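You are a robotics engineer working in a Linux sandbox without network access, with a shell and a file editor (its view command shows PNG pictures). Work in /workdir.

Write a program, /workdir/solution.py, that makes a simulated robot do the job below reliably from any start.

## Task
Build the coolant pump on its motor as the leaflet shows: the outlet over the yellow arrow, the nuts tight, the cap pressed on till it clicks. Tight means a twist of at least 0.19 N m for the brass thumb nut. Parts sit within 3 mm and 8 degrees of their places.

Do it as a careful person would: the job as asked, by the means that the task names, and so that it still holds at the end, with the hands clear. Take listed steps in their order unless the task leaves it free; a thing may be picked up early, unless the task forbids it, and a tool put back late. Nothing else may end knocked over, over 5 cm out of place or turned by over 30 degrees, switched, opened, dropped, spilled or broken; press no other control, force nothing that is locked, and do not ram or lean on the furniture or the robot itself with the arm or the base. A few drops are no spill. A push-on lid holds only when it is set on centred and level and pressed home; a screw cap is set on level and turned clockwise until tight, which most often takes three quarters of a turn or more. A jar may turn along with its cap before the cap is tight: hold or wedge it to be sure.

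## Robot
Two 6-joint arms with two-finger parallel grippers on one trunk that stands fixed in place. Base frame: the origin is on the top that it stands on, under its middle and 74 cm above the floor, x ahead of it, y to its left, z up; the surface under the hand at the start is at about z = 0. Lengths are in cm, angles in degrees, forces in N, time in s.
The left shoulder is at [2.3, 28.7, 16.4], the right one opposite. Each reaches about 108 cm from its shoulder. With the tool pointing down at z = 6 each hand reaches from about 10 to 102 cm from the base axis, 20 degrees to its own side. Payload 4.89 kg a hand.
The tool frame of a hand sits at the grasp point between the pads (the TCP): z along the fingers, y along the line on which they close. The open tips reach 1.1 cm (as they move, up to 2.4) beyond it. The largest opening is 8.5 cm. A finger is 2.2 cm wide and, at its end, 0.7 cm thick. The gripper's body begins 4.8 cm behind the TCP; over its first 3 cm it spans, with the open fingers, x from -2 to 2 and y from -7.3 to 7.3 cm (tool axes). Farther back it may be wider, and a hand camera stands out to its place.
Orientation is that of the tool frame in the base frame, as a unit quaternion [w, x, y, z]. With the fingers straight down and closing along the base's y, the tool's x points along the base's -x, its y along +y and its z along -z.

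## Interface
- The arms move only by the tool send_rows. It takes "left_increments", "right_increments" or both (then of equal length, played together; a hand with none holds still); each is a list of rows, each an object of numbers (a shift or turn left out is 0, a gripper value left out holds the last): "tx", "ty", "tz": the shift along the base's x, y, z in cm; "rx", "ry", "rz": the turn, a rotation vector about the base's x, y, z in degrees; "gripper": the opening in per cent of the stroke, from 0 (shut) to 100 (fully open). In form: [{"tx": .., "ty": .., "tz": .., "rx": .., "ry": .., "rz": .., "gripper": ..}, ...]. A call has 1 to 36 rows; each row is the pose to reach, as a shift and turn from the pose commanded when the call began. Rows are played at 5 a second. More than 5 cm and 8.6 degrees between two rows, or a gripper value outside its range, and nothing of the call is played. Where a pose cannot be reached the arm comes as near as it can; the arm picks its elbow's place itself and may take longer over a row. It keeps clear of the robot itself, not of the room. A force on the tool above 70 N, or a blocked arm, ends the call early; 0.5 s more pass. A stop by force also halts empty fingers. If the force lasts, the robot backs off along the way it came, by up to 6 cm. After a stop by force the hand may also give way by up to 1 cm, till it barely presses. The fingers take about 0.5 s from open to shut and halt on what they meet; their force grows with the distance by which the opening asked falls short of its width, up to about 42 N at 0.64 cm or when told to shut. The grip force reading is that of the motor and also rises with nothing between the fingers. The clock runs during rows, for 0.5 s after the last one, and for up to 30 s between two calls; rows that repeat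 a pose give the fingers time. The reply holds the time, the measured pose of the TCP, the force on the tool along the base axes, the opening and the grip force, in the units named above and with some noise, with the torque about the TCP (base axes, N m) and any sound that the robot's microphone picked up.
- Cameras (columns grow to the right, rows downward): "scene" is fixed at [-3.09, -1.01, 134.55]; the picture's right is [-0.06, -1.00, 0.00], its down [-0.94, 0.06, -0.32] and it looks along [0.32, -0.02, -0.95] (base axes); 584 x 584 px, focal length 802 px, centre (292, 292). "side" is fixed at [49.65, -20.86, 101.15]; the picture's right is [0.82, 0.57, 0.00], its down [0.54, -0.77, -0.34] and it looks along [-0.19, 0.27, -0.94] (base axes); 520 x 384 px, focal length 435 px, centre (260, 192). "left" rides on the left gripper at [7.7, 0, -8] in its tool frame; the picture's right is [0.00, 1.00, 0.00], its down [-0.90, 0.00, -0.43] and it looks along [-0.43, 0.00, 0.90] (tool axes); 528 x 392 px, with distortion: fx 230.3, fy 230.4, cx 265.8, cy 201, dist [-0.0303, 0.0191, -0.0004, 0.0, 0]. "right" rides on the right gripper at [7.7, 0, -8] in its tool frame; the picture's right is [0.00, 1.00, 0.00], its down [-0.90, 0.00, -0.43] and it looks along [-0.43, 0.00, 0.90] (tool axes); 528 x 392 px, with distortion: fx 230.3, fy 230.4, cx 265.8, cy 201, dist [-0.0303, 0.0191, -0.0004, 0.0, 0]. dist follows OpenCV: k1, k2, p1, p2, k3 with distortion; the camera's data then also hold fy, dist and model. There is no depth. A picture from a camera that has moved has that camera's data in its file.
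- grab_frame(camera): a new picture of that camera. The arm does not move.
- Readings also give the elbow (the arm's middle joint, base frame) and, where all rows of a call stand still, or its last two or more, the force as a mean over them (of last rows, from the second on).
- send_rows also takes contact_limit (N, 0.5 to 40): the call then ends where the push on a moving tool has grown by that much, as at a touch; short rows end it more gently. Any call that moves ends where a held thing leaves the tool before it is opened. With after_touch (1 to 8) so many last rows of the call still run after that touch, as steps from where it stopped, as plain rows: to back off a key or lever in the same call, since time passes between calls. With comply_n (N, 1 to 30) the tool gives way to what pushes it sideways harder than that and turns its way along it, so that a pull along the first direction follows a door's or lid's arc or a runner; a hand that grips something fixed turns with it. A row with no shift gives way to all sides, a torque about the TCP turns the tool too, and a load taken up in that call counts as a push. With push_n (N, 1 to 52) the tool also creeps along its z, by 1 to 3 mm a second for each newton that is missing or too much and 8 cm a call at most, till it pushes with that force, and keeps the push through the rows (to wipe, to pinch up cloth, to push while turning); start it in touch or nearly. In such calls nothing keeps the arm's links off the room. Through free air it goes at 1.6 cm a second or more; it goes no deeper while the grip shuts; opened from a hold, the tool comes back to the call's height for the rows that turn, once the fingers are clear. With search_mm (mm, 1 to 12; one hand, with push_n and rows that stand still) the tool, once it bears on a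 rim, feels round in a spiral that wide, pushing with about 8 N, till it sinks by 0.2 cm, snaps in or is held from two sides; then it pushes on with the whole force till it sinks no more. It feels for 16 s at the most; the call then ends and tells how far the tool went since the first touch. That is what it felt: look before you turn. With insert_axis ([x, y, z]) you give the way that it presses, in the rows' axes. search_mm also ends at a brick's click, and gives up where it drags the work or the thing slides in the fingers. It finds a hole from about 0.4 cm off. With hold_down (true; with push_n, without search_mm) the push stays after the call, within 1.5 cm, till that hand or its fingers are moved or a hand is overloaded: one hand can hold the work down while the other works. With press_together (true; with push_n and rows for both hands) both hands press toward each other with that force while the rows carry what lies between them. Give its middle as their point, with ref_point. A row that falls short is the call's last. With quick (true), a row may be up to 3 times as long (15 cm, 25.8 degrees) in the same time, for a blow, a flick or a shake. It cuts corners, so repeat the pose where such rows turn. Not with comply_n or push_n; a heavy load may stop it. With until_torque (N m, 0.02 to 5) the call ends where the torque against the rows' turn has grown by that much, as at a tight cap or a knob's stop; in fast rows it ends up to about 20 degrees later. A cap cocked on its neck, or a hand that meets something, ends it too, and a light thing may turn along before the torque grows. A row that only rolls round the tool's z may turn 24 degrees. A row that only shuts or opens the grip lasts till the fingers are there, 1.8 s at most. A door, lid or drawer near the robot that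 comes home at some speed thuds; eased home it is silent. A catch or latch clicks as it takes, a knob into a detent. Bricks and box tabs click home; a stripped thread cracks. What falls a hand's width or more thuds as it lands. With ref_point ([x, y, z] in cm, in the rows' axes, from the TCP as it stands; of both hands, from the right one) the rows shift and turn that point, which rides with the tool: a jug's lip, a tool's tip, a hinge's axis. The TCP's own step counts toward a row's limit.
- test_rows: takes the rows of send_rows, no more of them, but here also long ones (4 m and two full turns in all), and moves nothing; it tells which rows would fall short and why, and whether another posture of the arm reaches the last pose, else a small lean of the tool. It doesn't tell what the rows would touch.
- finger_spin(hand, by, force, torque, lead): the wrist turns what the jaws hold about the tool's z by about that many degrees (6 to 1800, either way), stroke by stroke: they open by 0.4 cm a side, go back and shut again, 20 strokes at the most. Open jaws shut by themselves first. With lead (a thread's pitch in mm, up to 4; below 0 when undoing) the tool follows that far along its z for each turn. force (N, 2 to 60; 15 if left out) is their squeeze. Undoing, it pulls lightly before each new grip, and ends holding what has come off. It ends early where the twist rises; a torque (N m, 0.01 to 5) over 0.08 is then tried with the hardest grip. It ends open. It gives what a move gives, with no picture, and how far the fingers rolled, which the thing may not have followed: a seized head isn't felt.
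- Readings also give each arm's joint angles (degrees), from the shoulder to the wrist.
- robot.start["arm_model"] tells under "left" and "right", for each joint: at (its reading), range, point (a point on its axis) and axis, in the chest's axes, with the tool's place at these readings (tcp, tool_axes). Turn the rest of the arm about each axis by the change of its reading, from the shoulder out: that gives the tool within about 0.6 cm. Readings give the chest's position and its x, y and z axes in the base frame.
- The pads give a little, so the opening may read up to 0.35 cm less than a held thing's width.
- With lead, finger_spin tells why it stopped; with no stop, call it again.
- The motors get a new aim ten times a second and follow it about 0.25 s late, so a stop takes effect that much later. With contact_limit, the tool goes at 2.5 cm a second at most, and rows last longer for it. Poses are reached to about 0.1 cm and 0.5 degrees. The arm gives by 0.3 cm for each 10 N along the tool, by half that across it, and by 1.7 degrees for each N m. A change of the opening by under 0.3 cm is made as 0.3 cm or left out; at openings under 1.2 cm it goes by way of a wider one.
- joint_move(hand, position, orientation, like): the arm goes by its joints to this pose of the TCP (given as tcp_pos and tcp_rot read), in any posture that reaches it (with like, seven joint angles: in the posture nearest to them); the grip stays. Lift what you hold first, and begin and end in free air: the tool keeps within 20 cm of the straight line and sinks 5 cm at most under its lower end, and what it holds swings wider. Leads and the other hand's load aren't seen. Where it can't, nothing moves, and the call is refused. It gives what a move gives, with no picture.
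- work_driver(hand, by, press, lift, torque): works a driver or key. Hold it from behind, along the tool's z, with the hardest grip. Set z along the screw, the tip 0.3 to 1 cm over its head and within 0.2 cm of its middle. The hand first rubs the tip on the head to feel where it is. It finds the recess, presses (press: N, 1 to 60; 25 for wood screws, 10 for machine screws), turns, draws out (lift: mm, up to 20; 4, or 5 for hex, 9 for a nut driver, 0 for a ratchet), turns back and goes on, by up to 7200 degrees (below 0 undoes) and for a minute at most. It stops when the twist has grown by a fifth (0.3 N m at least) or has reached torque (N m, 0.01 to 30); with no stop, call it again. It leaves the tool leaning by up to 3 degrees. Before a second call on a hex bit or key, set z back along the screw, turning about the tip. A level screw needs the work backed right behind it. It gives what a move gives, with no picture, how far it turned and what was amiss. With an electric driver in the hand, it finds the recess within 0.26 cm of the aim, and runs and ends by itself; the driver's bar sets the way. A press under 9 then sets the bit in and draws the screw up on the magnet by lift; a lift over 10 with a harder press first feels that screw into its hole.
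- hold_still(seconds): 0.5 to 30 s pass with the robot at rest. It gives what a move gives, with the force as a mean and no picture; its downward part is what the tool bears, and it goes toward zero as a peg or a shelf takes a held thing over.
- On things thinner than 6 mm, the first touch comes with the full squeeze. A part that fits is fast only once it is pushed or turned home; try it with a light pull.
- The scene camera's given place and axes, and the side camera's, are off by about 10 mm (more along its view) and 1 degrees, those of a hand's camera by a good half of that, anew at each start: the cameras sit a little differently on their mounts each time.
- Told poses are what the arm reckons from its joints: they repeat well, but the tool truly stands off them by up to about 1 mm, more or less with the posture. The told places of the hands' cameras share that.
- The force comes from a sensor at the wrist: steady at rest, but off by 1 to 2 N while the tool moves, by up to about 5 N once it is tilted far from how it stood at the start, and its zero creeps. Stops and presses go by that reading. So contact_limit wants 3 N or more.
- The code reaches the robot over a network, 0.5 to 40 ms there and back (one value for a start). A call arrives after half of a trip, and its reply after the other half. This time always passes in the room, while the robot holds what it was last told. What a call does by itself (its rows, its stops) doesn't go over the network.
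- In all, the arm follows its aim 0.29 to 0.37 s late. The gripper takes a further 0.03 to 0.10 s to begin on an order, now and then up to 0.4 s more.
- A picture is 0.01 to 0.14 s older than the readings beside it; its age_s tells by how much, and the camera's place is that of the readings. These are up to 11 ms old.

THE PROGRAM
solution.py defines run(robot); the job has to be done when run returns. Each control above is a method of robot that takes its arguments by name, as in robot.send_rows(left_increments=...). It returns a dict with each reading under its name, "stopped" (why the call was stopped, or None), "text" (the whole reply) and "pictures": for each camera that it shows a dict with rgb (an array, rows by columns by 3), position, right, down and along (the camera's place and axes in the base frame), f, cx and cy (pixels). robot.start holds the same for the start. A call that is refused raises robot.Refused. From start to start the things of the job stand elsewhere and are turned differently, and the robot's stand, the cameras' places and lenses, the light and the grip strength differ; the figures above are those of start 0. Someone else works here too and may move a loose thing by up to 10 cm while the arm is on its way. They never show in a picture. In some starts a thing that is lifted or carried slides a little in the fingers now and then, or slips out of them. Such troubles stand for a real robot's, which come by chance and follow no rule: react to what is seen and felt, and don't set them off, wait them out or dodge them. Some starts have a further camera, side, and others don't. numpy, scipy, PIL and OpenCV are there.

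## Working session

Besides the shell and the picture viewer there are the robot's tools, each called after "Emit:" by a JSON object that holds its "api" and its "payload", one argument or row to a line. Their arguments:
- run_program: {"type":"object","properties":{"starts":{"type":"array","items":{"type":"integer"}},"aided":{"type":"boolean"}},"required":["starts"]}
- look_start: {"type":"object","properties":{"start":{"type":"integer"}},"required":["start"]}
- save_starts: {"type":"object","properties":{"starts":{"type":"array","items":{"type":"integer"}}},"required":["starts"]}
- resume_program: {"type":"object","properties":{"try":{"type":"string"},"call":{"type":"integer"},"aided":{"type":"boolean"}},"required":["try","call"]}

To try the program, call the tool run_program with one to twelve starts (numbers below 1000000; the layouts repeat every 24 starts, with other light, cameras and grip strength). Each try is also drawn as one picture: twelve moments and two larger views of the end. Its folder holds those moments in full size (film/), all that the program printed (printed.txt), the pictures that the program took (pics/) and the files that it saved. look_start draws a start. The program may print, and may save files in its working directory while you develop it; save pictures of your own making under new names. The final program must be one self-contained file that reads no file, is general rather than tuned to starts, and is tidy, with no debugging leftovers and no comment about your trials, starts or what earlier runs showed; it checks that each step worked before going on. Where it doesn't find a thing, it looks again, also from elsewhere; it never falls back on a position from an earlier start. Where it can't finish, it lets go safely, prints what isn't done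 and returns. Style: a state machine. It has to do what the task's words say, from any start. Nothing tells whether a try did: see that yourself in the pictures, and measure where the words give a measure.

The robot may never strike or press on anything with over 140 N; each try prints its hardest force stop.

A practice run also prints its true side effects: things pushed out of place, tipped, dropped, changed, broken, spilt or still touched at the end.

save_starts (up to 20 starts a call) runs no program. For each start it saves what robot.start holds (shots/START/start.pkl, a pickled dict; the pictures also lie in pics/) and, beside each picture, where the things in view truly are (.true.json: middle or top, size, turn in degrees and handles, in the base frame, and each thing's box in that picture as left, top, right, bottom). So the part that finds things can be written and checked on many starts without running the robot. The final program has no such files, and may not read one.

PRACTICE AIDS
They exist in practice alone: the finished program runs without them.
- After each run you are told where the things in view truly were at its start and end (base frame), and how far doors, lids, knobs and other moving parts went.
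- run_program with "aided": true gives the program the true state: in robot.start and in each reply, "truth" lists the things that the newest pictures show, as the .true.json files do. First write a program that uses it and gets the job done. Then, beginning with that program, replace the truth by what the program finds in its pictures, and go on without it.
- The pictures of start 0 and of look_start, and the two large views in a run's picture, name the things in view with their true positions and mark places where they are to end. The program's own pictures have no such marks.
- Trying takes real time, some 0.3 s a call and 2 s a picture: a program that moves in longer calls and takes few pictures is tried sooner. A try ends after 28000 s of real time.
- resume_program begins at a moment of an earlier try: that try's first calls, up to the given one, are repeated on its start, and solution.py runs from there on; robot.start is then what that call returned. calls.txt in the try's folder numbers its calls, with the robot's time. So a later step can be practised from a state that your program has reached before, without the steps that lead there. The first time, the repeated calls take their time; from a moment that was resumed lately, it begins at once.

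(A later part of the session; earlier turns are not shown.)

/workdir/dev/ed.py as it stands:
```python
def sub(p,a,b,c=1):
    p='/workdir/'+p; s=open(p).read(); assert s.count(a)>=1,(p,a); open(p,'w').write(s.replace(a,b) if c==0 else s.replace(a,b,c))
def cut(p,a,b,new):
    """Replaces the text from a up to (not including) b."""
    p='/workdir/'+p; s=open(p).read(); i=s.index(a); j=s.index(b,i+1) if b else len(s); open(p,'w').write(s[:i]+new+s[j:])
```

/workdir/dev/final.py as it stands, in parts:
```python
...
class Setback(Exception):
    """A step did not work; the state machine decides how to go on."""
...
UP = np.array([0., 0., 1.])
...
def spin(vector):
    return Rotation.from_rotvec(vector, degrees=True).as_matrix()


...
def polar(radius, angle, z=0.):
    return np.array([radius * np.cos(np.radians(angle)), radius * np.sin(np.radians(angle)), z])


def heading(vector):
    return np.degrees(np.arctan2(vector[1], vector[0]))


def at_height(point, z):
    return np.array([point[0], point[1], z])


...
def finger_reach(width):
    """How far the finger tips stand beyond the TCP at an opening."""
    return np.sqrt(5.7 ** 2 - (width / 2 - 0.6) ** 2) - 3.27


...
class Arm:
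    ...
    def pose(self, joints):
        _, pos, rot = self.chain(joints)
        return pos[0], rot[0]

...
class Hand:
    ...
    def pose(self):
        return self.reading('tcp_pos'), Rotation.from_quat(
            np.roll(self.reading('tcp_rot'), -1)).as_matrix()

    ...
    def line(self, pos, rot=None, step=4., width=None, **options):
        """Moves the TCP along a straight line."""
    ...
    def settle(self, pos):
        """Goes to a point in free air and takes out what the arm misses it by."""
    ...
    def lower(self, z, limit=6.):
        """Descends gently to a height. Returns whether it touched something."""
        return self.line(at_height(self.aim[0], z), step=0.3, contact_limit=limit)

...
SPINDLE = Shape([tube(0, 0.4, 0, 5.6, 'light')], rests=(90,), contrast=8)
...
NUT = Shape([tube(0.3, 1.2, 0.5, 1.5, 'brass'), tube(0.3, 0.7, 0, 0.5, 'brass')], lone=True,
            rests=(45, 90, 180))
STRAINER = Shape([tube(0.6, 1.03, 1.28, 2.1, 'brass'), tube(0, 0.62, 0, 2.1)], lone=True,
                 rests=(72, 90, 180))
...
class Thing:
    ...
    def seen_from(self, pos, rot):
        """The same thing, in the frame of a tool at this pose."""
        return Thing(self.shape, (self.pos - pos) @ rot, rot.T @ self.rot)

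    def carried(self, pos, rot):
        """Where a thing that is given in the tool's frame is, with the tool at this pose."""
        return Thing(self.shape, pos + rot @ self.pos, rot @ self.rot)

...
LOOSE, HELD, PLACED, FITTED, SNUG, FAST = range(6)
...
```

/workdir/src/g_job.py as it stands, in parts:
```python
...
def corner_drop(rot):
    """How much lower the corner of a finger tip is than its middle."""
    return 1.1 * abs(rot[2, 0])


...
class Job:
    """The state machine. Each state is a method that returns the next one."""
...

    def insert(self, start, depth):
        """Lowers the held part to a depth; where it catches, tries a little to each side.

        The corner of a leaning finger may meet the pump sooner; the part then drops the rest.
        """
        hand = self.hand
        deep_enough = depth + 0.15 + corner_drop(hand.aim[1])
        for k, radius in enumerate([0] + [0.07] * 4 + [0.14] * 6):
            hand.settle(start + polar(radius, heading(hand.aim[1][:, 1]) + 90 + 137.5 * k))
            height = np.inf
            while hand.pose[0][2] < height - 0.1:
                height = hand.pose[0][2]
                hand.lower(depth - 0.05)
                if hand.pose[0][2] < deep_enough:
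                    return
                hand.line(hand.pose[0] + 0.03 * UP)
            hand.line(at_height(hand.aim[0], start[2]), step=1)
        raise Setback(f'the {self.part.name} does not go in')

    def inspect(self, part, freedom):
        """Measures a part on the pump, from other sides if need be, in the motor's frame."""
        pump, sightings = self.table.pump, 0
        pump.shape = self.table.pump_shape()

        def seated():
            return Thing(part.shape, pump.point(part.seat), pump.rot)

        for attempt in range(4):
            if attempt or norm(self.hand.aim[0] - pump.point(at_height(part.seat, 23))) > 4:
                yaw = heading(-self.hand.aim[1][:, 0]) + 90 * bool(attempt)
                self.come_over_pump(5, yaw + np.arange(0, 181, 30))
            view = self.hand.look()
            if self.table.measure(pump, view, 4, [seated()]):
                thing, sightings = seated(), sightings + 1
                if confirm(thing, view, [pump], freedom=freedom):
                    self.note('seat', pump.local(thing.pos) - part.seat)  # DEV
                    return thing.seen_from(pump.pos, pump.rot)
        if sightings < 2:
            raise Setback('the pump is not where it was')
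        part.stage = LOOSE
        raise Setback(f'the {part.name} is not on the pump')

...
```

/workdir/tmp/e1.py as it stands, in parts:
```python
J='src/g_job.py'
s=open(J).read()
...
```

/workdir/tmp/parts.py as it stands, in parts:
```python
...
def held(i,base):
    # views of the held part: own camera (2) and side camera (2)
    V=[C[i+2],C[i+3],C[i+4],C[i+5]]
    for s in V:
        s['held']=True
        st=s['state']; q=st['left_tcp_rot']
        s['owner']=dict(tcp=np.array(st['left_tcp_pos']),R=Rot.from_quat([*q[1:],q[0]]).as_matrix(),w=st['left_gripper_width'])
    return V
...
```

```bash
cd /workdir; sed -n 268,331p solution.py; python3 - <<'EOF'
import sys; sys.path.insert(0,'dev')
from ed import *
cut('src/g_job.py','    def insert(self, start, depth):','    def inspect(self','''    def insert(self, start, depth):
        """Lowers the held part to a depth; where it catches, tries a little to each side.

        The corner of a leaning finger may meet the pump sooner; the part then drops the rest.
        A part that its seat does not give back is left there. One that does not go in has to be
        gripped anew.
        """
        hand, part = self.hand, self.part
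        deep_enough = depth + corner_drop(hand.aim[1]) + (0.45 if part.shape in (NUT, STRAINER) else 0.15)
        radii = [0, 0.07, 0.07, 0.07] + [0.14] * 4 * (part.shape is not SPINDLE)
        for k, radius in enumerate(radii):
            hand.settle(at_height(start, start[2] + 0.5 * bool(k))
                        + polar(radius, heading(hand.aim[1][:, 1]) + 90 + 137.5 * k))
            height = np.inf
            while hand.pose[0][2] < height - 0.1:
                height = hand.pose[0][2]
                hand.lower(depth - 0.05)
                if hand.pose[0][2] < deep_enough:
                    return
                hand.line(hand.pose[0] + 0.03 * UP)
            if hand.line(at_height(hand.aim[0], start[2] + 0.5), step=0.5, contact_limit=10):
                return
        part.stage = LOOSE
        raise Setback(f'the {part.name} does not go in')

''')
EOF
sh dev/build.sh; awk 'length>104' dev/final.py; awk '{print length}' tmp/final_044.py | sort -n | tail -3; grep -n "def withdraw" -A7 dev/final.py
```

```text
    def send(self, rows, width=None, **options):
        """Plays rows. Returns whether a touch or twist that was asked for ended them."""
        if width is not None:
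            rows[0]['gripper'] = float(np.clip(100 * width / STROKE, 0, 100))
        pos, rot = self.aim
        shift, twist = np.reshape([rows[-1].get(key, 0.) for key in self.KEYS], (2, 3))
        reply = self.cell.call('send_rows', **{self.name + '_increments': rows}, **options)
        stopped = reply['stopped'] or ''
        self.shut = self.shut if width is None else width == 0
        self.aim = pos + shift, spin(twist) @ rot
        if 'torque' in stopped:
            self.cell.call('hold_still', seconds=0.5)
        if "row's line" in stopped:
            self.aim = pos + shift * ((self.pose[0] - pos) @ shift) / (shift @ shift), self.aim[1]
        elif stopped:
            self.aim = self.pose
        if f'{self.other.name} hand' in stopped:
            self.other.aim = self.other.pose
        if stopped and 'asked' not in stopped:
            raise Setback(stopped)
        if norm(self.aim[0] - self.pose[0]) > 0.7 or norm(between(self.aim[1], self.pose[1])) > 3:
            self.aim = self.pose
            raise Setback(f'the {self.name} arm fell short')
        return bool(stopped)

    def play(self, poses, width=None):
        """Passes through poses that lie a row apart, in as few calls as may be."""
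        while poses:
            turns = [norm(between(self.aim[1], rot)) for _, rot in poses[:36]]
            count = next((i for i, angle in enumerate(turns) if angle > 160), len(turns))
            self.send(self.rows(poses[:count]), width)
            poses, width = poses[count:], None

    def line(self, pos, rot=None, step=4., width=None, **options):
        """Moves the TCP along a straight line."""
        start, axes = self.aim
        twist = between(axes, axes if rot is None else rot)
        count = int(min(36, max(norm(pos - start) / step, norm(twist) / 8) + 1))
        poses = [(start + (pos - start) * t, spin(twist * t) @ axes)
                 for t in np.arange(1, count + 1) / count]
        return self.send(self.rows(poses), width, **options)

    def rise(self, distance, step=3.):
        self.line(self.aim[0] + distance * UP, step=step)

    def settle(self, pos):
        """Goes to a point in free air and takes out what the arm misses it by."""
        self.line(pos, step=2.)
        for _ in range(2):
            miss = pos - self.pose[0]
            if norm(miss[:2]) < 0.035:
                break
            self.line(self.aim[0] + miss)

    def lower(self, z, limit=6.):
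        """Descends gently to a height. Returns whether it touched something."""
        return self.line(at_height(self.aim[0], z), step=0.3, contact_limit=limit)

    def push(self, force):
        """Presses along the tool's z."""
        self.cell.call('send_rows', **{self.name + '_increments': [{}] * 5}, push_n=force)
        pos, rot = self.pose
        self.aim = pos - self.GIVE * (self.reading('ft_force') @ rot[:, 2]) * rot[:, 2], rot

        deep_enough = depth + corner_drop(hand.aim[1]) + (0.45 if part.shape in (NUT, STRAINER) else 0.15)
104
104
104
1525:    def withdraw(self):
1526-        """Lifts the hand clear of the table and of the pump."""
1527-        hand, pump = self.hand, self.table.pump
1528-        near = pump and norm((hand.aim[0] - pump.pos)[:2]) < 9
1529-        if hand.aim[0][2] < (self.HOVER + 3 if near else 10):
1530-            hand.line(at_height(hand.aim[0], self.HOVER + 3.2 if near else 10.5), step=2)
1531-
1532-    def release(self, stage):
```

```bash
cd /workdir; python3 - <<'EOF'
import sys; sys.path.insert(0,'dev')
from ed import *
sub('src/g_job.py','''        deep_enough = depth + corner_drop(hand.aim[1]) + (0.45 if part.shape in (NUT, STRAINER) else 0.15)
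''','''        slack = 0.45 if part.shape in (NUT, STRAINER) else 0.15
        deep_enough = depth + slack + corner_drop(hand.aim[1])
''')
EOF
sh dev/build.sh; sed -n '/def pump_shape/,/def floor/p' dev/final.py; sed -n '/def run_down/,/^    def /p' dev/final.py
cat > tmp/forced_slide.py <<'EOF'
import sys; sys.path.insert(0,'/workdir/dev')
import devrun, pump as P, numpy as np
def run(robot):
    t0=P.Job.take
    rng=np.random.default_rng(int(robot.start['left_tcp_pos'][0]*100))
    DZ={P.IMPELLER:.3,P.FRONT:.65,P.SPINDLE:.45,P.NUT:.25,P.STRAINER:.25,P.CAP:.3}
    def take(self,hand,width,pos,rot):
        part=self.part
        if part.tried or part.shape not in DZ: return t0(self,hand,width,pos,rot)
        th=rng.choice([-1,1])*rng.uniform(2,8); dz=DZ[part.shape]*rng.uniform(.5,1.1)
        pivot=pos+(P.finger_reach(width)-0.5)*rot[:,2]; r=P.spin(th*rot[:,1])
        pos2,rot2=pivot+r@(pos-pivot)+dz*P.UP,r@rot
        print('forced',part.name,round(th,1),round(dz,2))
        t0(self,hand,width,pos2,rot2)
        self.held=self.held.carried(pos2,rot2).seen_from(pos,rot)
        self.source=(self.source[0]+pos-pos2,rot)
    P.Job.take=take
    def run_down(self):
        for nut in self.table.nuts: nut.stage=P.FAST
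        return self.choose
    P.Job.run_down=run_down
    devrun.run(robot)
EOF
cp tmp/forced_slide.py solution.py
```

```text
    def pump_shape(self, stage=FITTED):
        """The motor with the parts that have got as far as a stage."""
        return assembly([(MOTOR, 0 * UP)] + [(part.shape, part.seat) for part in self.parts
                                             if part.stage >= stage])

    def floor(self, thing, margin=0.):
    def run_down(self):
        """Screws the nuts down in turn until each begins to bear."""
        loose = [nut for nut in self.table.nuts if nut.stage < SNUG]
        for limit, nut in itertools.product((5.2 * 360, 3 * 360), loose):
            options = []
            for hand in self.cell.hands:
                rots, room = self.turning_room(hand, nut, hand.other.parked())
                spans, _ = ndimage.label(room > 0.4)
                if spans.any():
                    span = np.array(rots)[spans == np.bincount(spans)[1:].argmax() + 1]
                    options.append((len(span) + 4 * (hand is self.hand), hand, span))
            if not options:
                raise Setback(f'no hand can turn {nut.name}')
            _, hand, span = max(options, key=lambda option: option[0])
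            self.use(hand)
            self.reach_nut(nut, span[0])
            stroke = 15. * (len(span) - 1)
            for turned in np.arange(0, limit, stroke):
                if turned:
                    hand.send([{}] + hand.roll_rows(-stroke, lead=0.1), 3.3)
                    self.sight_pump()
                    pos, _ = self.nut_grip(nut, span[0])
                    if norm((pos - hand.pose[0])[:2]) > 0.5:
                        hand.settle(pos)
                bears = hand.send([{}] + hand.roll_rows(stroke, lead=0.1), 0, until_torque=0.09)
                if abs(hand.width - nut.width) > 0.2:
                    raise Setback(f'{nut.name} is not between the fingers')
                if bears:
                    break
            hand.set_width(3.3)
            hand.rise(4)
            nut.seat[2] = 16.15
            self.table.pump.shape = self.table.pump_shape()
        for nut in loose:
            self.advance(nut, SNUG)
        return self.choose

    def holds(self, nut):
```

Emit:
{"api": "run_program", "payload": {
  "starts": [0,2,3,4,7,9],
  "aided": true
}}

```text
start 0: the program ran to its end; ended at 632 s after 526 calls; force stops 0; side effects: none; picture: runs/050_start0/film.png
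truly, at the start (base frame, cm): pump motor middle [44.3, -22.5, 8.9], turned -116.0 degrees; white rear casing middle [36.2, -8.8, 2.1], turned -138.0 degrees; ceramic spindle middle [30.8, 26.5, 3.4], turned -68.0 degrees; carbon thrust ring middle [30.6, 21.6, 1.7], turned -68.0 degrees; carbon thrust ring middle [34.5, 23.2, 1.7], turned -68.0 degrees; green impeller middle [27.5, -1.5, 1.5], turned 87.0 degrees; red casing seal middle [34.9, 16.3, 1.6], turned -68.0 degrees; black front casing middle [20.2, -16.2, 2.3], turned -163.0 degrees; brass inlet strainer middle [23.0, 5.8, 1.1], turned -51.0 degrees; brass thumb nut middle [44.5, -6.0, 0.8], turned -74.0 degrees; brass thumb nut middle [31.7, -21.7, 0.8], turned 28.0 degrees; brass thumb nut middle [21.8, -29.4, 0.8], turned -66.0 degrees; orange inlet cap middle [44.9, 0.2, 0.9], turned -149.0 degrees; pump leaflet middle [67.5, 0.9, 13.3], turned -97.0 degrees; pump parts board middle [32.3, 22.8, 1.1], turned -68.0 degrees
truly, at the end (base frame, cm): pump motor middle [44.3, -22.5, 8.9], turned -116.0 degrees; white rear casing middle [43.6, -22.9, 11.6], turned 166.0 degrees; ceramic spindle middle [43.7, -22.9, 12.7], turned 53.0 degrees; carbon thrust ring middle [43.8, -22.9, 14.5], turned -164.0 degrees; carbon thrust ring middle [43.7, -22.9, 11.0], turned -78.0 degrees; green impeller middle [43.7, -22.9, 12.7], turned 108.0 degrees; red casing seal middle [43.6, -22.9, 13.3], turned -114.0 degrees; black front casing middle [44.4, -23.9, 15.8], turned -116.0 degrees; brass inlet strainer middle [43.7, -22.9, 17.8], turned -16.0 degrees; brass thumb nut middle [47.6, -24.8, 17.4], turned -102.0 degrees; brass thumb nut middle [39.8, -25.3, 17.4], turned 32.0 degrees; brass thumb nut middle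 [43.2, -18.3, 17.4], turned -45.0 degrees; orange inlet cap middle [43.6, -22.9, 18.2], turned -176.0 degrees; pump leaflet middle [67.5, 0.9, 13.3], turned -97.0 degrees
forced spindle 5.1 0.38
Setback: the spindle does not go in.
forced impeller 3.0 0.33
forced front casing 2.5 0.47
forced thumb nut 1 -2.0 0.15
forced thumb nut 2 -6.5 0.22
forced thumb nut 3 4.4 0.22
forced strainer 4.9 0.18
forced cap -4.5 0.18
Setback: the left arm fell short.
The pump is built.

start 2: the program ran to its end; ended at 601 s after 512 calls; force stops 0; side effects: none; picture: runs/050_start2/film.png
truly, at the start (base frame, cm): pump motor middle [18.7, 8.9, 8.9], turned -19.0 degrees; white rear casing middle [23.1, 39.5, 2.1], turned 3.0 degrees; ceramic spindle middle [33.0, 30.5, 3.4], turned -91.0 degrees; carbon thrust ring middle [30.9, 26.0, 1.7], turned -91.0 degrees; carbon thrust ring middle [35.1, 26.0, 1.7], turned -91.0 degrees; green impeller middle [23.2, 29.4, 1.5], turned -63.0 degrees; red casing seal middle [32.9, 19.5, 1.6], turned -91.0 degrees; black front casing middle [37.6, -14.3, 2.3], turned 79.0 degrees; brass inlet strainer middle [45.5, 23.6, 1.1], turned -72.0 degrees; brass thumb nut middle [45.6, -29.9, 0.8], turned 76.0 degrees; brass thumb nut middle [14.3, -16.2, 0.8], turned 161.0 degrees; brass thumb nut middle [32.2, 4.4, 0.8], turned -179.0 degrees; orange inlet cap middle [19.9, -23.8, 0.9], turned -117.0 degrees; pump leaflet middle [61.6, 6.4, 13.3], turned -87.0 degrees; pump parts board middle [32.9, 26.5, 1.1], turned -91.0 degrees
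truly, at the end (base frame, cm): pump motor middle [18.7, 8.8, 8.9], turned -19.0 degrees; white rear casing middle [19.1, 8.1, 11.6], turned -47.0 degrees; carbon thrust ring middle [19.1, 8.1, 11.0], turned -103.0 degrees; green impeller middle [19.2, 8.1, 12.7], turned -126.0 degrees; red casing seal middle [19.2, 8.1, 13.3], turned -125.0 degrees; black front casing middle [20.1, 9.0, 15.8], turned -19.0 degrees; brass inlet strainer middle [19.1, 8.1, 17.8], turned -61.0 degrees; brass thumb nut middle [20.6, 12.4, 17.4], turned 133.0 degrees; brass thumb nut middle [14.6, 7.3, 17.4], turned -175.0 degrees; brass thumb nut middle [22.0, 4.8, 17.4], turned -167.0 degrees; orange inlet cap middle [19.1, 8.1, 18.2], turned -34.0 degrees; pump parts board middle [32.9, 26.5, 1.1], turned -91.0 degrees
forced spindle -3.7 0.32
Setback: the spindle does not go in.
forced impeller -7.9 0.23
forced front casing -5.2 0.51
forced thumb nut 1 -2.9 0.27
forced thumb nut 2 3.9 0.15
forced thumb nut 3 -4.5 0.23
forced strainer -6.5 0.21
forced cap -3.9 0.2
The pump is built.

start 3: the program ran to its end; ended at 720 s after 591 calls; force stops 0; side effects: none; picture: runs/050_start3/film.png
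truly, at the start (base frame, cm): pump motor middle [29.1, 15.6, 8.9], turned 78.0 degrees; white rear casing middle [8.4, 28.3, 2.1], turned 88.0 degrees; ceramic spindle middle [36.1, 43.1, 3.4], turned -87.0 degrees; carbon thrust ring middle [34.3, 38.5, 1.7], turned -87.0 degrees; carbon thrust ring middle [38.5, 38.7, 1.7], turned -87.0 degrees; green impeller middle [27.6, 43.7, 1.5], turned -109.0 degrees; red casing seal middle [36.6, 32.1, 1.6], turned -87.0 degrees; black front casing middle [9.5, -13.3, 2.3], turned -166.0 degrees; brass inlet strainer middle [41.4, 18.9, 1.1], turned 56.0 degrees; brass thumb nut middle [29.4, 4.9, 0.8], turned 108.0 degrees; brass thumb nut middle [48.7, 3.7, 0.8], turned 47.0 degrees; brass thumb nut middle [47.0, -13.5, 0.8], turned -51.0 degrees; orange inlet cap middle [33.9, -21.7, 0.9], turned -162.0 degrees; pump leaflet middle [63.2, 4.6, 13.3], turned -93.0 degrees; pump parts board middle [36.3, 39.1, 1.1], turned -87.0 degrees
truly, at the end (base frame, cm): pump motor middle [29.1, 15.6, 8.9], turned 78.0 degrees; white rear casing middle [29.7, 16.0, 11.6], turned 75.0 degrees; ceramic spindle middle [29.6, 16.1, 12.7], turned 44.0 degrees; green impeller middle [29.5, 16.1, 12.7], turned -167.0 degrees; red casing seal middle [29.7, 16.1, 13.3], turned -86.0 degrees; black front casing middle [28.8, 16.9, 15.8], turned 77.0 degrees; brass inlet strainer middle [29.7, 16.0, 17.8], turned 60.0 degrees; brass thumb nut middle [32.7, 19.4, 17.4], turned 108.0 degrees; brass thumb nut middle [25.3, 17.1, 17.4], turned 57.0 degrees; brass thumb nut middle [31.1, 11.8, 17.4], turned -19.0 degrees; orange inlet cap middle [29.7, 16.1, 18.2], turned 156.0 degrees; pump parts board middle [36.3, 39.1, 1.1], turned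 -87.0 degrees; pump leaflet middle [63.2, 4.6, 13.3], turned -93.0 degrees
forced spindle -6.9 0.27
Setback: the spindle does not go in.
forced impeller 5.6 0.31
Setback: the right hand cannot reach [28. 44. 10.].
forced front casing 5.4 0.54
Setback: stopped in row 8 (right hand): the held thing left the tool; the commanded pose is now the measured one.
forced thumb nut 1 2.5 0.23
forced thumb nut 2 5.0 0.17
forced thumb nut 3 3.6 0.27
forced strainer 3.1 0.21
forced cap 5.2 0.18
The pump is built.

start 4: the program ran to its end; ended at 658 s after 561 calls; force stops 0; side effects: none; picture: runs/050_start4/film.png
truly, at the start (base frame, cm): pump motor middle [34.4, -21.9, 8.9], turned 14.0 degrees; white rear casing middle [22.5, -9.2, 2.1], turned 67.0 degrees; ceramic spindle middle [14.1, 13.2, 3.4], turned -29.0 degrees; carbon thrust ring middle [17.0, 9.3, 1.7], turned -29.0 degrees; carbon thrust ring middle [19.1, 13.0, 1.7], turned -29.0 degrees; green impeller middle [-5.1, 11.3, 1.5], turned -2.0 degrees; red casing seal middle [23.7, 7.9, 1.6], turned -29.0 degrees; black front casing middle [13.8, -29.3, 2.3], turned 56.0 degrees; brass inlet strainer middle [30.0, -1.7, 1.1], turned -178.0 degrees; brass thumb nut middle [49.8, -42.7, 0.8], turned 159.0 degrees; brass thumb nut middle [8.9, -10.5, 0.8], turned -47.0 degrees; brass thumb nut middle [45.3, -13.0, 0.8], turned 64.0 degrees; orange inlet cap middle [59.2, -35.4, 0.9], turned -56.0 degrees; pump leaflet middle [55.3, 2.1, 13.3], turned -42.0 degrees
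truly, at the end (base frame, cm): pump motor middle [34.4, -21.9, 8.9], turned 14.0 degrees; white rear casing middle [35.1, -22.3, 11.6], turned 29.0 degrees; ceramic spindle middle [35.1, -22.3, 12.7], turned 76.0 degrees; carbon thrust ring middle [35.1, -22.4, 14.5], turned -93.0 degrees; carbon thrust ring middle [35.1, -22.3, 11.0], turned -44.0 degrees; green impeller middle [35.1, -22.4, 12.7], turned -95.0 degrees; red casing seal middle [35.1, -22.2, 13.3], turned -42.0 degrees; black front casing middle [35.4, -21.1, 15.8], turned 14.0 degrees; brass inlet strainer middle [35.0, -22.3, 17.8], turned 121.0 degrees; brass thumb nut middle [31.8, -25.3, 17.4], turned -173.0 degrees; brass thumb nut middle [34.0, -17.9, 17.4], turned -34.0 degrees; brass thumb nut middle [39.4, -23.5, 17.4], turned 47.0 degrees; orange inlet cap middle [35.0, -22.3, 18.2], turned -41.0 degrees; pump leaflet middle [55.3, 2.1, 13.3], turned -42.0 degrees
forced spindle -5.9 0.35
Setback: the spindle does not go in.
Setback: the spindle is not where it was.
forced impeller 4.2 0.19
forced front casing 5.5 0.61
forced thumb nut 1 -7.1 0.21
forced thumb nut 2 7.5 0.26
forced thumb nut 3 2.0 0.13
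forced strainer -4.3 0.23
forced cap 4.4 0.29
The pump is built.

start 7: the program ran to its end; ended at 564 s after 468 calls; force stops 0; side effects: none; picture: runs/050_start7/film.png
truly, at the start (base frame, cm): pump motor middle [20.3, -10.1, 8.9], turned 170.0 degrees; white rear casing middle [6.7, -14.2, 2.1], turned 137.0 degrees; ceramic spindle middle [7.2, 11.5, 3.4], turned -50.0 degrees; carbon thrust ring middle [8.6, 6.8, 1.7], turned -50.0 degrees; carbon thrust ring middle [11.8, 9.5, 1.7], turned -50.0 degrees; green impeller middle [9.8, 25.9, 1.5], turned -3.0 degrees; red casing seal middle [14.3, 3.1, 1.6], turned -50.0 degrees; black front casing middle [14.5, -28.9, 2.3], turned 114.0 degrees; brass inlet strainer middle [28.8, 16.9, 1.1], turned -36.0 degrees; brass thumb nut middle [56.3, -22.6, 0.8], turned 91.0 degrees; brass thumb nut middle [33.5, -20.0, 0.8], turned 2.0 degrees; brass thumb nut middle [28.8, -2.0, 0.8], turned -5.0 degrees; orange inlet cap middle [34.1, -6.7, 0.9], turned -15.0 degrees; pump leaflet middle [55.3, 0.7, 13.3], turned -47.0 degrees
truly, at the end (base frame, cm): pump motor middle [20.4, -10.1, 8.9], turned 171.0 degrees; white rear casing middle [19.9, -9.5, 11.6], turned 127.0 degrees; ceramic spindle middle [19.9, -9.5, 12.7], turned -26.0 degrees; carbon thrust ring middle [19.8, -9.6, 14.5], turned -73.0 degrees; carbon thrust ring middle [19.9, -9.5, 11.0], turned -101.0 degrees; green impeller middle [19.8, -9.6, 12.7], turned -104.0 degrees; red casing seal middle [19.9, -9.4, 13.3], turned -28.0 degrees; black front casing middle [19.0, -10.4, 15.8], turned 171.0 degrees; brass inlet strainer middle [19.8, -9.4, 17.8], turned -16.0 degrees; brass thumb nut middle [16.4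, -6.7, 17.4], turned 126.0 degrees; brass thumb nut middle [24.1, -7.9, 17.4], turned 7.0 degrees; brass thumb nut middle [19.1, -14.0, 17.4], turned -15.0 degrees; orange inlet cap middle [19.8, -9.4, 18.2], turned -12.0 degrees; pump parts board middle [9.8, 8.4, 1.1], turned -50.0 degrees; pump leaflet middle [55.3, 0.7, 13.3], turned -47.0 degrees
forced spindle 2.3 0.47
Setback: the spindle does not go in.
forced impeller 3.4 0.2
forced front casing 7.4 0.45
forced thumb nut 1 -4.4 0.25
forced thumb nut 2 -6.5 0.27
forced thumb nut 3 6.9 0.2
forced strainer 6.3 0.27
forced cap -6.3 0.23
The pump is built.

start 9: the program ran to its end; ended at 602 s after 498 calls; force stops 0; side effects: none; picture: runs/050_start9/film.png
truly, at the start (base frame, cm): pump motor middle [34.0, 19.8, 8.9], turned -179.0 degrees; white rear casing middle [13.5, 22.1, 2.1], turned 63.0 degrees; ceramic spindle middle [35.0, 43.0, 3.4], turned -90.0 degrees; carbon thrust ring middle [33.0, 38.5, 1.7], turned -90.0 degrees; carbon thrust ring middle [37.2, 38.5, 1.7], turned -90.0 degrees; green impeller middle [23.7, 51.6, 1.5], turned -175.0 degrees; red casing seal middle [35.0, 32.0, 1.6], turned -90.0 degrees; black front casing middle [18.4, -2.3, 2.3], turned -71.0 degrees; brass inlet strainer middle [43.1, 43.1, 1.1], turned -60.0 degrees; brass thumb nut middle [18.4, -13.6, 0.8], turned 28.0 degrees; brass thumb nut middle [47.7, 8.5, 0.8], turned 142.0 degrees; brass thumb nut middle [45.4, 13.1, 0.8], turned -89.0 degrees; orange inlet cap middle [29.5, 0.0, 0.9], turned 29.0 degrees; pump leaflet middle [61.8, 20.5, 13.3], turned -91.0 degrees
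truly, at the end (base frame, cm): pump motor middle [34.0, 19.8, 8.9], turned -179.0 degrees; white rear casing middle [33.4, 20.3, 11.6], turned 18.0 degrees; carbon thrust ring middle [33.3, 20.3, 11.0], turned -139.0 degrees; green impeller middle [33.3, 20.3, 12.7], turned 169.0 degrees; red casing seal middle [33.4, 20.3, 13.3], turned -118.0 degrees; black front casing middle [32.9, 19.2, 15.8], turned -179.0 degrees; brass inlet strainer middle [33.5, 20.3, 17.8], turned 165.0 degrees; brass thumb nut middle [29.5, 22.5, 17.4], turned 70.0 degrees; brass thumb nut middle [33.5, 15.8, 17.4], turned 146.0 degrees; brass thumb nut middle [37.3, 22.6, 17.4], turned -74.0 degrees; orange inlet cap middle [33.5, 20.3, 18.2], turned 61.0 degrees; pump leaflet middle [61.8, 20.5, 13.3], turned -91.0 degrees; pump parts board middle [35.0, 39.0, 1.1], turned -90.0 degrees
forced spindle -7.7 0.39
Setback: the spindle does not go in.
forced impeller 6.0 0.26
forced front casing -6.0 0.36
forced thumb nut 1 2.5 0.21
forced thumb nut 2 -7.6 0.27
forced thumb nut 3 5.7 0.14
forced strainer -4.1 0.26
forced cap -4.1 0.19
The pump is built.
```

```bash
cd /workdir; ls; ls src; cat dev/build.sh; grep -n -i -B12 -A12 "fell short" runs/050_start0/log.txt | head -100
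```

```text
__pycache__
dev
pics
runs
shots
solution.py
src
start0
tmp
a_geometry.py
b_motion.py
c_pictures.py
d_shapes.py
e_finding.py
f_table.py
g_job.py
#!/bin/sh
cat /workdir/src/[a-z]_*.py > /workdir/dev/pump.py
grep -v '# DEV$' /workdir/dev/pump.py > /workdir/dev/final.py
1170- 501  606.2   fit PUMP 1v q 0.54 [43.58 -22.82 0.00] moved [-0.01 0.02 0.00] yaw -86.07 tilt 0.00 true 43.52 -22.84 z[0.0, 17.8] yaw -86 tilt 0
1171- 501  606.2   colour PUMP 0.88
1172- 502  607.5    > l 1 {}  [43.61 -22.80 24.00] F [0.30 0.10 -0.60] Tz -0.01 w 0.00 g 34.10 
1173- 503  608.4    > l 1 {'tx': -0.01, 'ty': 0.02, 'tz': -1.65}  [43.61 -22.82 22.33] F [0.20 0.40 0.10] Tz 0.03 w 0.00 g 33.60 
1174- 504  609.6    > l 3 {'tz': -0.7} {'contact_limit': 6.0} [43.62 -22.81 21.63] F [-0.40 -0.20 0.30] Tz 0.02 w 0.00 g 33.20 
1175- 505  611.3    > l 5 {} {'push_n': 12} [43.63 -22.85 21.55] F [-1.00 1.20 12.00] Tz 0.04 w 0.00 g 32.80 
1176- 506  612.9    > l 5 {} {'push_n': 20} [43.61 -22.84 21.53] F [-0.40 0.20 18.80] Tz 0.03 w 0.00 g 31.40 
1177- 507  614.6    > l 5 {} {'push_n': 30} [43.61 -22.84 21.39] F [-3.60 4.50 29.40] Tz 0.03 w 0.00 g 32.00  heard: snap
1178- 508  616.2    > l 5 {'tz': 4.04}  [43.61 -22.82 23.90] F [0.40 0.10 -0.80] Tz 0.01 w 0.00 g 33.90 
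1179- 508  616.2 STATE choose cap left real 1109
1180- 508  616.2 STATE finish cap left real 1109
1181- 509  617.6    > l 3 {'tz': 8.0}  [43.58 -22.80 31.84] F [0.30 0.60 -0.30] Tz 0.00 w 0.00 g 34.00 
1182: 509  617.6 SETBACK the left arm fell short | true 43.60 -22.90 z[17.4, 19.2] yaw -176 tilt 0
1183- 509  617.6 STATE recover cap left real 1111
1184- 510  618.6    > l 1 {'gripper': 10.59}  [43.58 -22.80 31.85] F [0.10 0.70 -0.50] Tz 0.00 w 0.99 g 0.10 
1185- 510  618.6 STATE search cap left real 1112
1186- 512  621.0    > l 6 {'tz': -3.84, 'rx': -0.12, 'ry': 0.11, 'rz': 35.0}  [43.61 -22.80 28.04] F [0.50 0.10 -0.60] Tz 0.03 w 8.51 g 0.00 
1187- 513  621.0   look left
1188- 514  622.5    > l 4 {'rz': 90.14}  [43.61 -22.79 28.04] F [0.00 0.40 0.30] Tz 0.02 w 8.51 g 0.00 
1189- 516  623.5    > l 2 {'rz': -0.14}  [43.61 -22.79 28.04] F [0.40 0.00 0.10] Tz 0.02 w 8.51 g 0.20 
1190- 517  623.5   look left
1191- 518  626.6    > l 12 {'rz': -269.66}  [43.60 -22.80 28.01] F [-0.20 0.40 -0.30] Tz 0.02 w 8.51 g 0.10 
1192- 520  627.7    > l 2 {'rz': -0.34}  [43.60 -22.80 28.02] F [0.20 0.30 -0.30] Tz 0.02 w 8.51 g 0.10 
1193- 521  627.7   look left
1194- 522  629.3    > l 4 {'rz': 90.44}  [43.60 -22.79 28.02] F [0.00 0.10 -0.60] Tz 0.02 w 8.51 g 0.00 
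```

```bash
cd /workdir; sed -n 1194,1300p runs/050_start0/log.txt | cut -c1-200; tail -20 runs/050_start0/printed.txt | cut -c1-200; wc -l src/*.py
```

```text
 522  629.3    > l 4 {'rz': 90.44}  [43.60 -22.79 28.02] F [0.00 0.10 -0.60] Tz 0.02 w 8.51 g 0.00 
 524  630.3    > l 2 {'rz': -0.44}  [43.59 -22.80 28.12] F [-0.10 0.10 -0.30] Tz 0.00 w 8.51 g 0.00 
 525  630.3   look left
 525  630.3   fit PUMP 1v q 0.57 [43.59 -22.87 0.00] moved [0.01 -0.05 0.00] yaw -85.96 tilt 0.00 true 43.52 -22.84 z[0.0, 17.8] yaw -86 tilt 0
 525  630.3   colour PUMP 0.90
 525  630.3 STATE choose cap left real 1127
 525  630.3 STATE finish cap left real 1127
 526  631.9    > l 3 {'tz': 8.0}  [43.60 -22.81 36.05] F [-0.40 0.30 -1.10] Tz 0.00 w 8.51 g 0.10 
 526  631.9 END real 1128
forced spindle 5.1 0.38
Setback: the spindle does not go in.
forced impeller 3.0 0.33
forced front casing 2.5 0.47
forced thumb nut 1 -2.0 0.15
forced thumb nut 2 -6.5 0.22
forced thumb nut 3 4.4 0.22
forced strainer 4.9 0.18
forced cap -4.5 0.18
Setback: the left arm fell short.
The pump is built.
   212 src/a_geometry.py
   289 src/b_motion.py
   231 src/c_pictures.py
   206 src/d_shapes.py
   206 src/e_finding.py
   255 src/f_table.py
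   755 src/g_job.py
  2154 total
```

```bash
cd /workdir; cat src/b_motion.py
```

```text
# ---------------------------------------------------------------- motion

class Hand:
    """One arm with its gripper and camera; keeps track of the pose that was commanded."""
    PARKED = np.array([90., -12., 35., 23., 90., 0.])
    KEYS = ('tx', 'ty', 'tz', 'rx', 'ry', 'rz')
    GIVE = 0.03             # how far the arm yields along the tool for each newton

    def __init__(self, cell, name, side):
        self.cell, self.name, self.side = cell, name, side
        start = cell.reply
        base = np.add(start['chest position'], start['arm_model'][name]['point'][0])
        self.arm = Arm(side, base)
        self.column = np.array([[at_height(base, 3), at_height(base, 10)]]), np.array([7.6, 6.4])
        self.aim = self.pose
        self.shut = False
        self.load = np.zeros((0, 4))
        self.mount = Mount(start['pictures'][name], *self.pose)

    def reading(self, key):
        return np.array(self.cell.reply[f'{self.name}_{key}'], float)

    @property
    def pose(self):
        return self.reading('tcp_pos'), Rotation.from_quat(
            np.roll(self.reading('tcp_rot'), -1)).as_matrix()

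    @property
    def joints(self):
        return np.delete(self.reading('joint angles'), 2)

    @property
    def width(self):
        return float(self.reading('gripper_width'))

    @property
    def other(self):
        return next(hand for hand in self.cell.hands if hand is not self)

    def balls(self, joints=None, width=None):
        tool = np.vstack([hand_balls(self.width if width is None else width), self.load])
        return self.arm.balls(self.joints if joints is None else joints, tool)

    def rows(self, poses):
        """Poses as rows, with turns that run on past half a circle."""
        rows, last = [], np.zeros(3)
        for pos, rot in poses:
            twist = between(self.aim[1], rot)
            other_way = twist * (1 - 360 / max(norm(twist), 1e-9))
            last = min(twist, other_way, key=lambda vector: norm(vector - last))
            rows.append(dict(zip(self.KEYS, np.r_[pos - self.aim[0], last].tolist())))
        return rows

    def send(self, rows, width=None, **options):
        """Plays rows. Returns whether a touch or twist that was asked for ended them."""
        if width is not None:
            rows[0]['gripper'] = float(np.clip(100 * width / STROKE, 0, 100))
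        pos, rot = self.aim
        shift, twist = np.reshape([rows[-1].get(key, 0.) for key in self.KEYS], (2, 3))
        reply = self.cell.call('send_rows', **{self.name + '_increments': rows}, **options)
        stopped = reply['stopped'] or ''
        self.shut = self.shut if width is None else width == 0
        self.aim = pos + shift, spin(twist) @ rot
        if 'torque' in stopped:
            self.cell.call('hold_still', seconds=0.5)
        if "row's line" in stopped:
            self.aim = pos + shift * ((self.pose[0] - pos) @ shift) / (shift @ shift), self.aim[1]
        elif stopped:
            self.aim = self.pose
        if f'{self.other.name} hand' in stopped:
            self.other.aim = self.other.pose
        if stopped and 'asked' not in stopped:
            raise Setback(stopped)
        if norm(self.aim[0] - self.pose[0]) > 0.7 or norm(between(self.aim[1], self.pose[1])) > 3:
            self.aim = self.pose
            raise Setback(f'the {self.name} arm fell short')
        return bool(stopped)

    def play(self, poses, width=None):
        """Passes through poses that lie a row apart, in as few calls as may be."""
        while poses:
            turns = [norm(between(self.aim[1], rot)) for _, rot in poses[:36]]
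            count = next((i for i, angle in enumerate(turns) if angle > 160), len(turns))
            self.send(self.rows(poses[:count]), width)
            poses, width = poses[count:], None

    def line(self, pos, rot=None, step=4., width=None, **options):
        """Moves the TCP along a straight line."""
        start, axes = self.aim
        twist = between(axes, axes if rot is None else rot)
        count = int(min(36, max(norm(pos - start) / step, norm(twist) / 8) + 1))
        poses = [(start + (pos - start) * t, spin(twist * t) @ axes)
                 for t in np.arange(1, count + 1) / count]
        return self.send(self.rows(poses), width, **options)

    def rise(self, distance, step=3.):
        self.line(self.aim[0] + distance * UP, step=step)

    def settle(self, pos):
        """Goes to a point in free air and takes out what the arm misses it by."""
        self.line(pos, step=2.)
        for _ in range(2):
            miss = pos - self.pose[0]
            if norm(miss[:2]) < 0.035:
                break
            self.line(self.aim[0] + miss)

    def lower(self, z, limit=6.):
        """Descends gently to a height. Returns whether it touched something."""
        return self.line(at_height(self.aim[0], z), step=0.3, contact_limit=limit)

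    def push(self, force):
        """Presses along the tool's z."""
        self.cell.call('send_rows', **{self.name + '_increments': [{}] * 5}, push_n=force)
        pos, rot = self.pose
        self.aim = pos - self.GIVE * (self.reading('ft_force') @ rot[:, 2]) * rot[:, 2], rot

    def set_width(self, width):
        self.send([{}], width)

    def roll_rows(self, angle, lead=0.):
        """Rows that roll the tool clockwise about its z and follow a thread's lead."""
        axis = self.aim[1][:, 2]
        return [dict(zip(self.KEYS, np.r_[axis * lead * part / 360, axis * part].tolist()))
                for part in np.linspace(0, angle, int(abs(angle) // 23.5) + 2)[1:]]

    def swing_rows(self, angle, depth, step=8.):
        """Rows that turn the tool clockwise about the vertical through a point on its z."""
        pos, rot = self.aim
        turns = [turn('z', -part) for part in np.linspace(0, angle, int(abs(angle) // step) + 2)[1:]]
        return self.rows([(pos + depth * (rot - part @ rot)[:, 2], part @ rot) for part in turns])

    def roll_to(self, joint):
        """Rolls the tool until the last joint has this angle."""
        self.send(self.roll_rows(self.side * (self.joints[5] - joint)))

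    def sweep(self, path):
        """Poses, a row apart, along a path of joint angles."""
        poses = []
        for start, end in zip(path, path[1:]):
            for count in itertools.count(int(np.abs(end - start).max() // 10 + 1)):
                _, pos, rot = self.arm.chain(np.linspace(start, end, count + 1))
                turns = Rotation.from_matrix(rot[1:] @ rot[:-1].transpose(0, 2, 1)).magnitude()
                if norm(np.diff(pos, axis=0), axis=1).max() < 4.5 and turns.max() < np.radians(8):
                    break
            poses += zip(pos[1:], rot[1:])
        return poses

    def accepts(self, poses):
        """Whether the robot itself finds these poses in reach, one after the other."""
        picks = np.unique(np.linspace(0, len(poses) - 1, 30).round().astype(int))
        try:
            reply = self.cell.robot.test_rows(
                **{self.name + '_increments': self.rows([poses[i] for i in picks])})
        except self.cell.robot.Refused:
            return True
        return 'fall short' not in reply['text']

    def travel(self, pos, rot, width=None):
        """Goes to a pose by a way that keeps clear of everything that is known."""
        goal = self.arm.solve(pos, rot)
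        if goal is None:
            raise NoWay(f'the {self.name} hand cannot reach {pos.round()}')
        widest = max(self.width, width or 0)
        rolled = np.r_[self.joints[:5], np.clip(goal[5] - goal[0] + self.joints[0], -165, 165)]
        if abs(rolled[5] - self.joints[5]) > 50 and self.cell.clearance(
                self, np.linspace(self.joints, rolled, 24)).min() > 2.5:
            self.roll_to(rolled[5])
        for path in itertools.islice(self.cell.routes(self, goal, widest), 5):
            poses = [self.pose] + self.sweep(path)[:-1] + [(pos, rot)]
            if self.accepts(poses):
                return self.play(poses, width)
        raise NoWay(f'no clear way for the {self.name} hand to {pos.round()}')

    def parked(self):
        """The upright posture, with the shoulder turned away from the table."""
        joints = self.PARKED.copy()
        joints[5] = np.clip(self.joints[5] + joints[0] - self.joints[0], -150, 150)
        return joints

    def park(self):
        if np.abs(self.joints - self.PARKED)[:5].max() > 5:
            self.travel(*self.arm.pose(self.parked()))

    def reaches(self, pose, margin):
        joints = self.arm.solve(*pose)
        return joints is not None and self.cell.clearance(self, joints)[0] > margin

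    def look(self):
        picture = self.cell.robot.grab_frame(camera=self.name)['pictures'][self.name]
        arms = [hand.balls() for hand in (self, self.other)]
        centres = np.vstack([arms[0][0][0, :HAND.start], arms[1][0][0],
                             self.column[0][0], self.other.column[0][0]])
        radii = np.r_[arms[0][1][:HAND.start], arms[1][1], self.column[1], self.other.column[1]]
        return View(picture, self.mount, self.pose[0], self.width, (centres, radii))


class Cell:
    """The robot among the things on its table."""

    def __init__(self, robot):
        self.robot, self.reply = robot, robot.start
        self.hands = [Hand(self, 'left', 1), Hand(self, 'right', -1)]
        self.solids = {}
        self.clicked = False
        self.random = np.random.default_rng(0)

    def call(self, control, **arguments):
        try:
            self.reply = getattr(self.robot, control)(**arguments)
        except self.robot.Refused as refusal:
            raise Setback(str(refusal)) from None
        self.clicked |= any(sound in str(self.reply.get('heard')) for sound in ('snap', 'click'))
        return self.reply

    def clearance(self, hand, joints, width=None, ignore=(), other=None):
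        """Least gap to anything for each posture; other is the other arm's posture.

        ignore names solids that do not count; 'finger tips' lets those come down on the table.
        """
        centres, radii = hand.balls(joints, width)
        wrist, tool = (centres[:, WRIST], radii[WRIST]), (centres[:, HAND], radii[HAND])
        others, other_radii = hand.other.balls(other)
        least = [gaps(*wrist, centres[:, UPPER_ARM], radii[UPPER_ARM]) - 0.8,
                 gaps(*tool, centres[:, SHOULDER], radii[SHOULDER]) - 2.1,
                 gaps(*tool, centres[:, FOREARM], radii[FOREARM]),
                 gaps(*wrist, *hand.column) - 0.8,
                 gaps(centres, radii, *hand.other.column) - 2.1,
                 gaps(centres, padded(radii), others, padded(other_radii))]
        counted = radii > TIP_BALL if 'finger tips' in ignore else radii > 0
        least.append((centres[..., 2] - radii)[:, counted].min(1))
        solids = POST + [solid for key, group in self.solids.items() if key not in ignore
                         for solid in group]
        least += [(solid.distance(centres) - radii).min(1) for solid in solids]
        return np.min(least, 0)

    def routes(self, hand, goal, width):
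        """Yields clear paths of joint angles, the roomiest kind first."""
        start = hand.joints
        ends = np.array([start, goal])
        nodes = np.vstack([ends, self.waypoints(hand, start, goal)])
        room = self.clearance(hand, nodes, width)
        weights = np.array([1.2, 1.2, 0.8, 0.3, 0.6, 0.6])

        def needed(joints, margin):
            apart = norm((joints[:, None] - ends)[..., :5], axis=-1)
            return np.minimum(margin, (room[:2] - 0.25 + 0.06 * apart).min(1))

        for margin in (3., 1.5, 0.5, -0.3):
            cost = norm((nodes[:, None] - nodes) * weights, axis=-1) + 5
            tight = room < needed(nodes, margin)
            cost[tight], cost[:, tight] = np.inf, np.inf
            clear = set()
            for _ in range(150):
                _, before = dijkstra(cost, indices=0, return_predecessors=True)
                if before[1] < 0:
                    break
                order = [1]
                while order[0]:
                    order.insert(0, before[order[0]])
                for a, b in zip(order, order[1:]):
                    if (a, b) not in clear:
                        count = int(np.abs(nodes[a] - nodes[b]).max() / 1.5) + 2
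                        joints = np.linspace(nodes[a], nodes[b], count)
                        if (self.clearance(hand, joints, width) < needed(joints, margin)).any():
                            break
                        clear.add((a, b))
                else:
                    yield nodes[order]
                cost[a, b] = np.inf

    def waypoints(self, hand, start, goal):
        """Postures above and behind both ends of a move, and some scattered between them."""
        nodes = []
        for joints, twin in ((start, goal), (goal, start)):
            pos, rot = hand.arm.pose(joints)
            for shift in (5 * UP, 12 * UP, 22 * UP, -8 * rot[:, 2], 10 * UP - 12 * rot[:, 2]):
                raised = hand.arm.solve(pos + shift, rot)
                if raised is not None:
                    nodes += [raised, np.r_[raised[:5], twin[5]]]
        for _ in range(70):
            joints = start + (goal - start) * self.random.uniform(0, 1, 1)
            stray = self.random.normal([0, -8, -15], [22, 18, 22])
            joints += np.r_[stray, stray[1] + stray[2], 0, self.random.normal(0, 25)]
            if np.all((joints > Arm.LOW) & (joints < Arm.HIGH)):
                nodes.append(joints)
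        return np.array(nodes).reshape(-1, 6)
```

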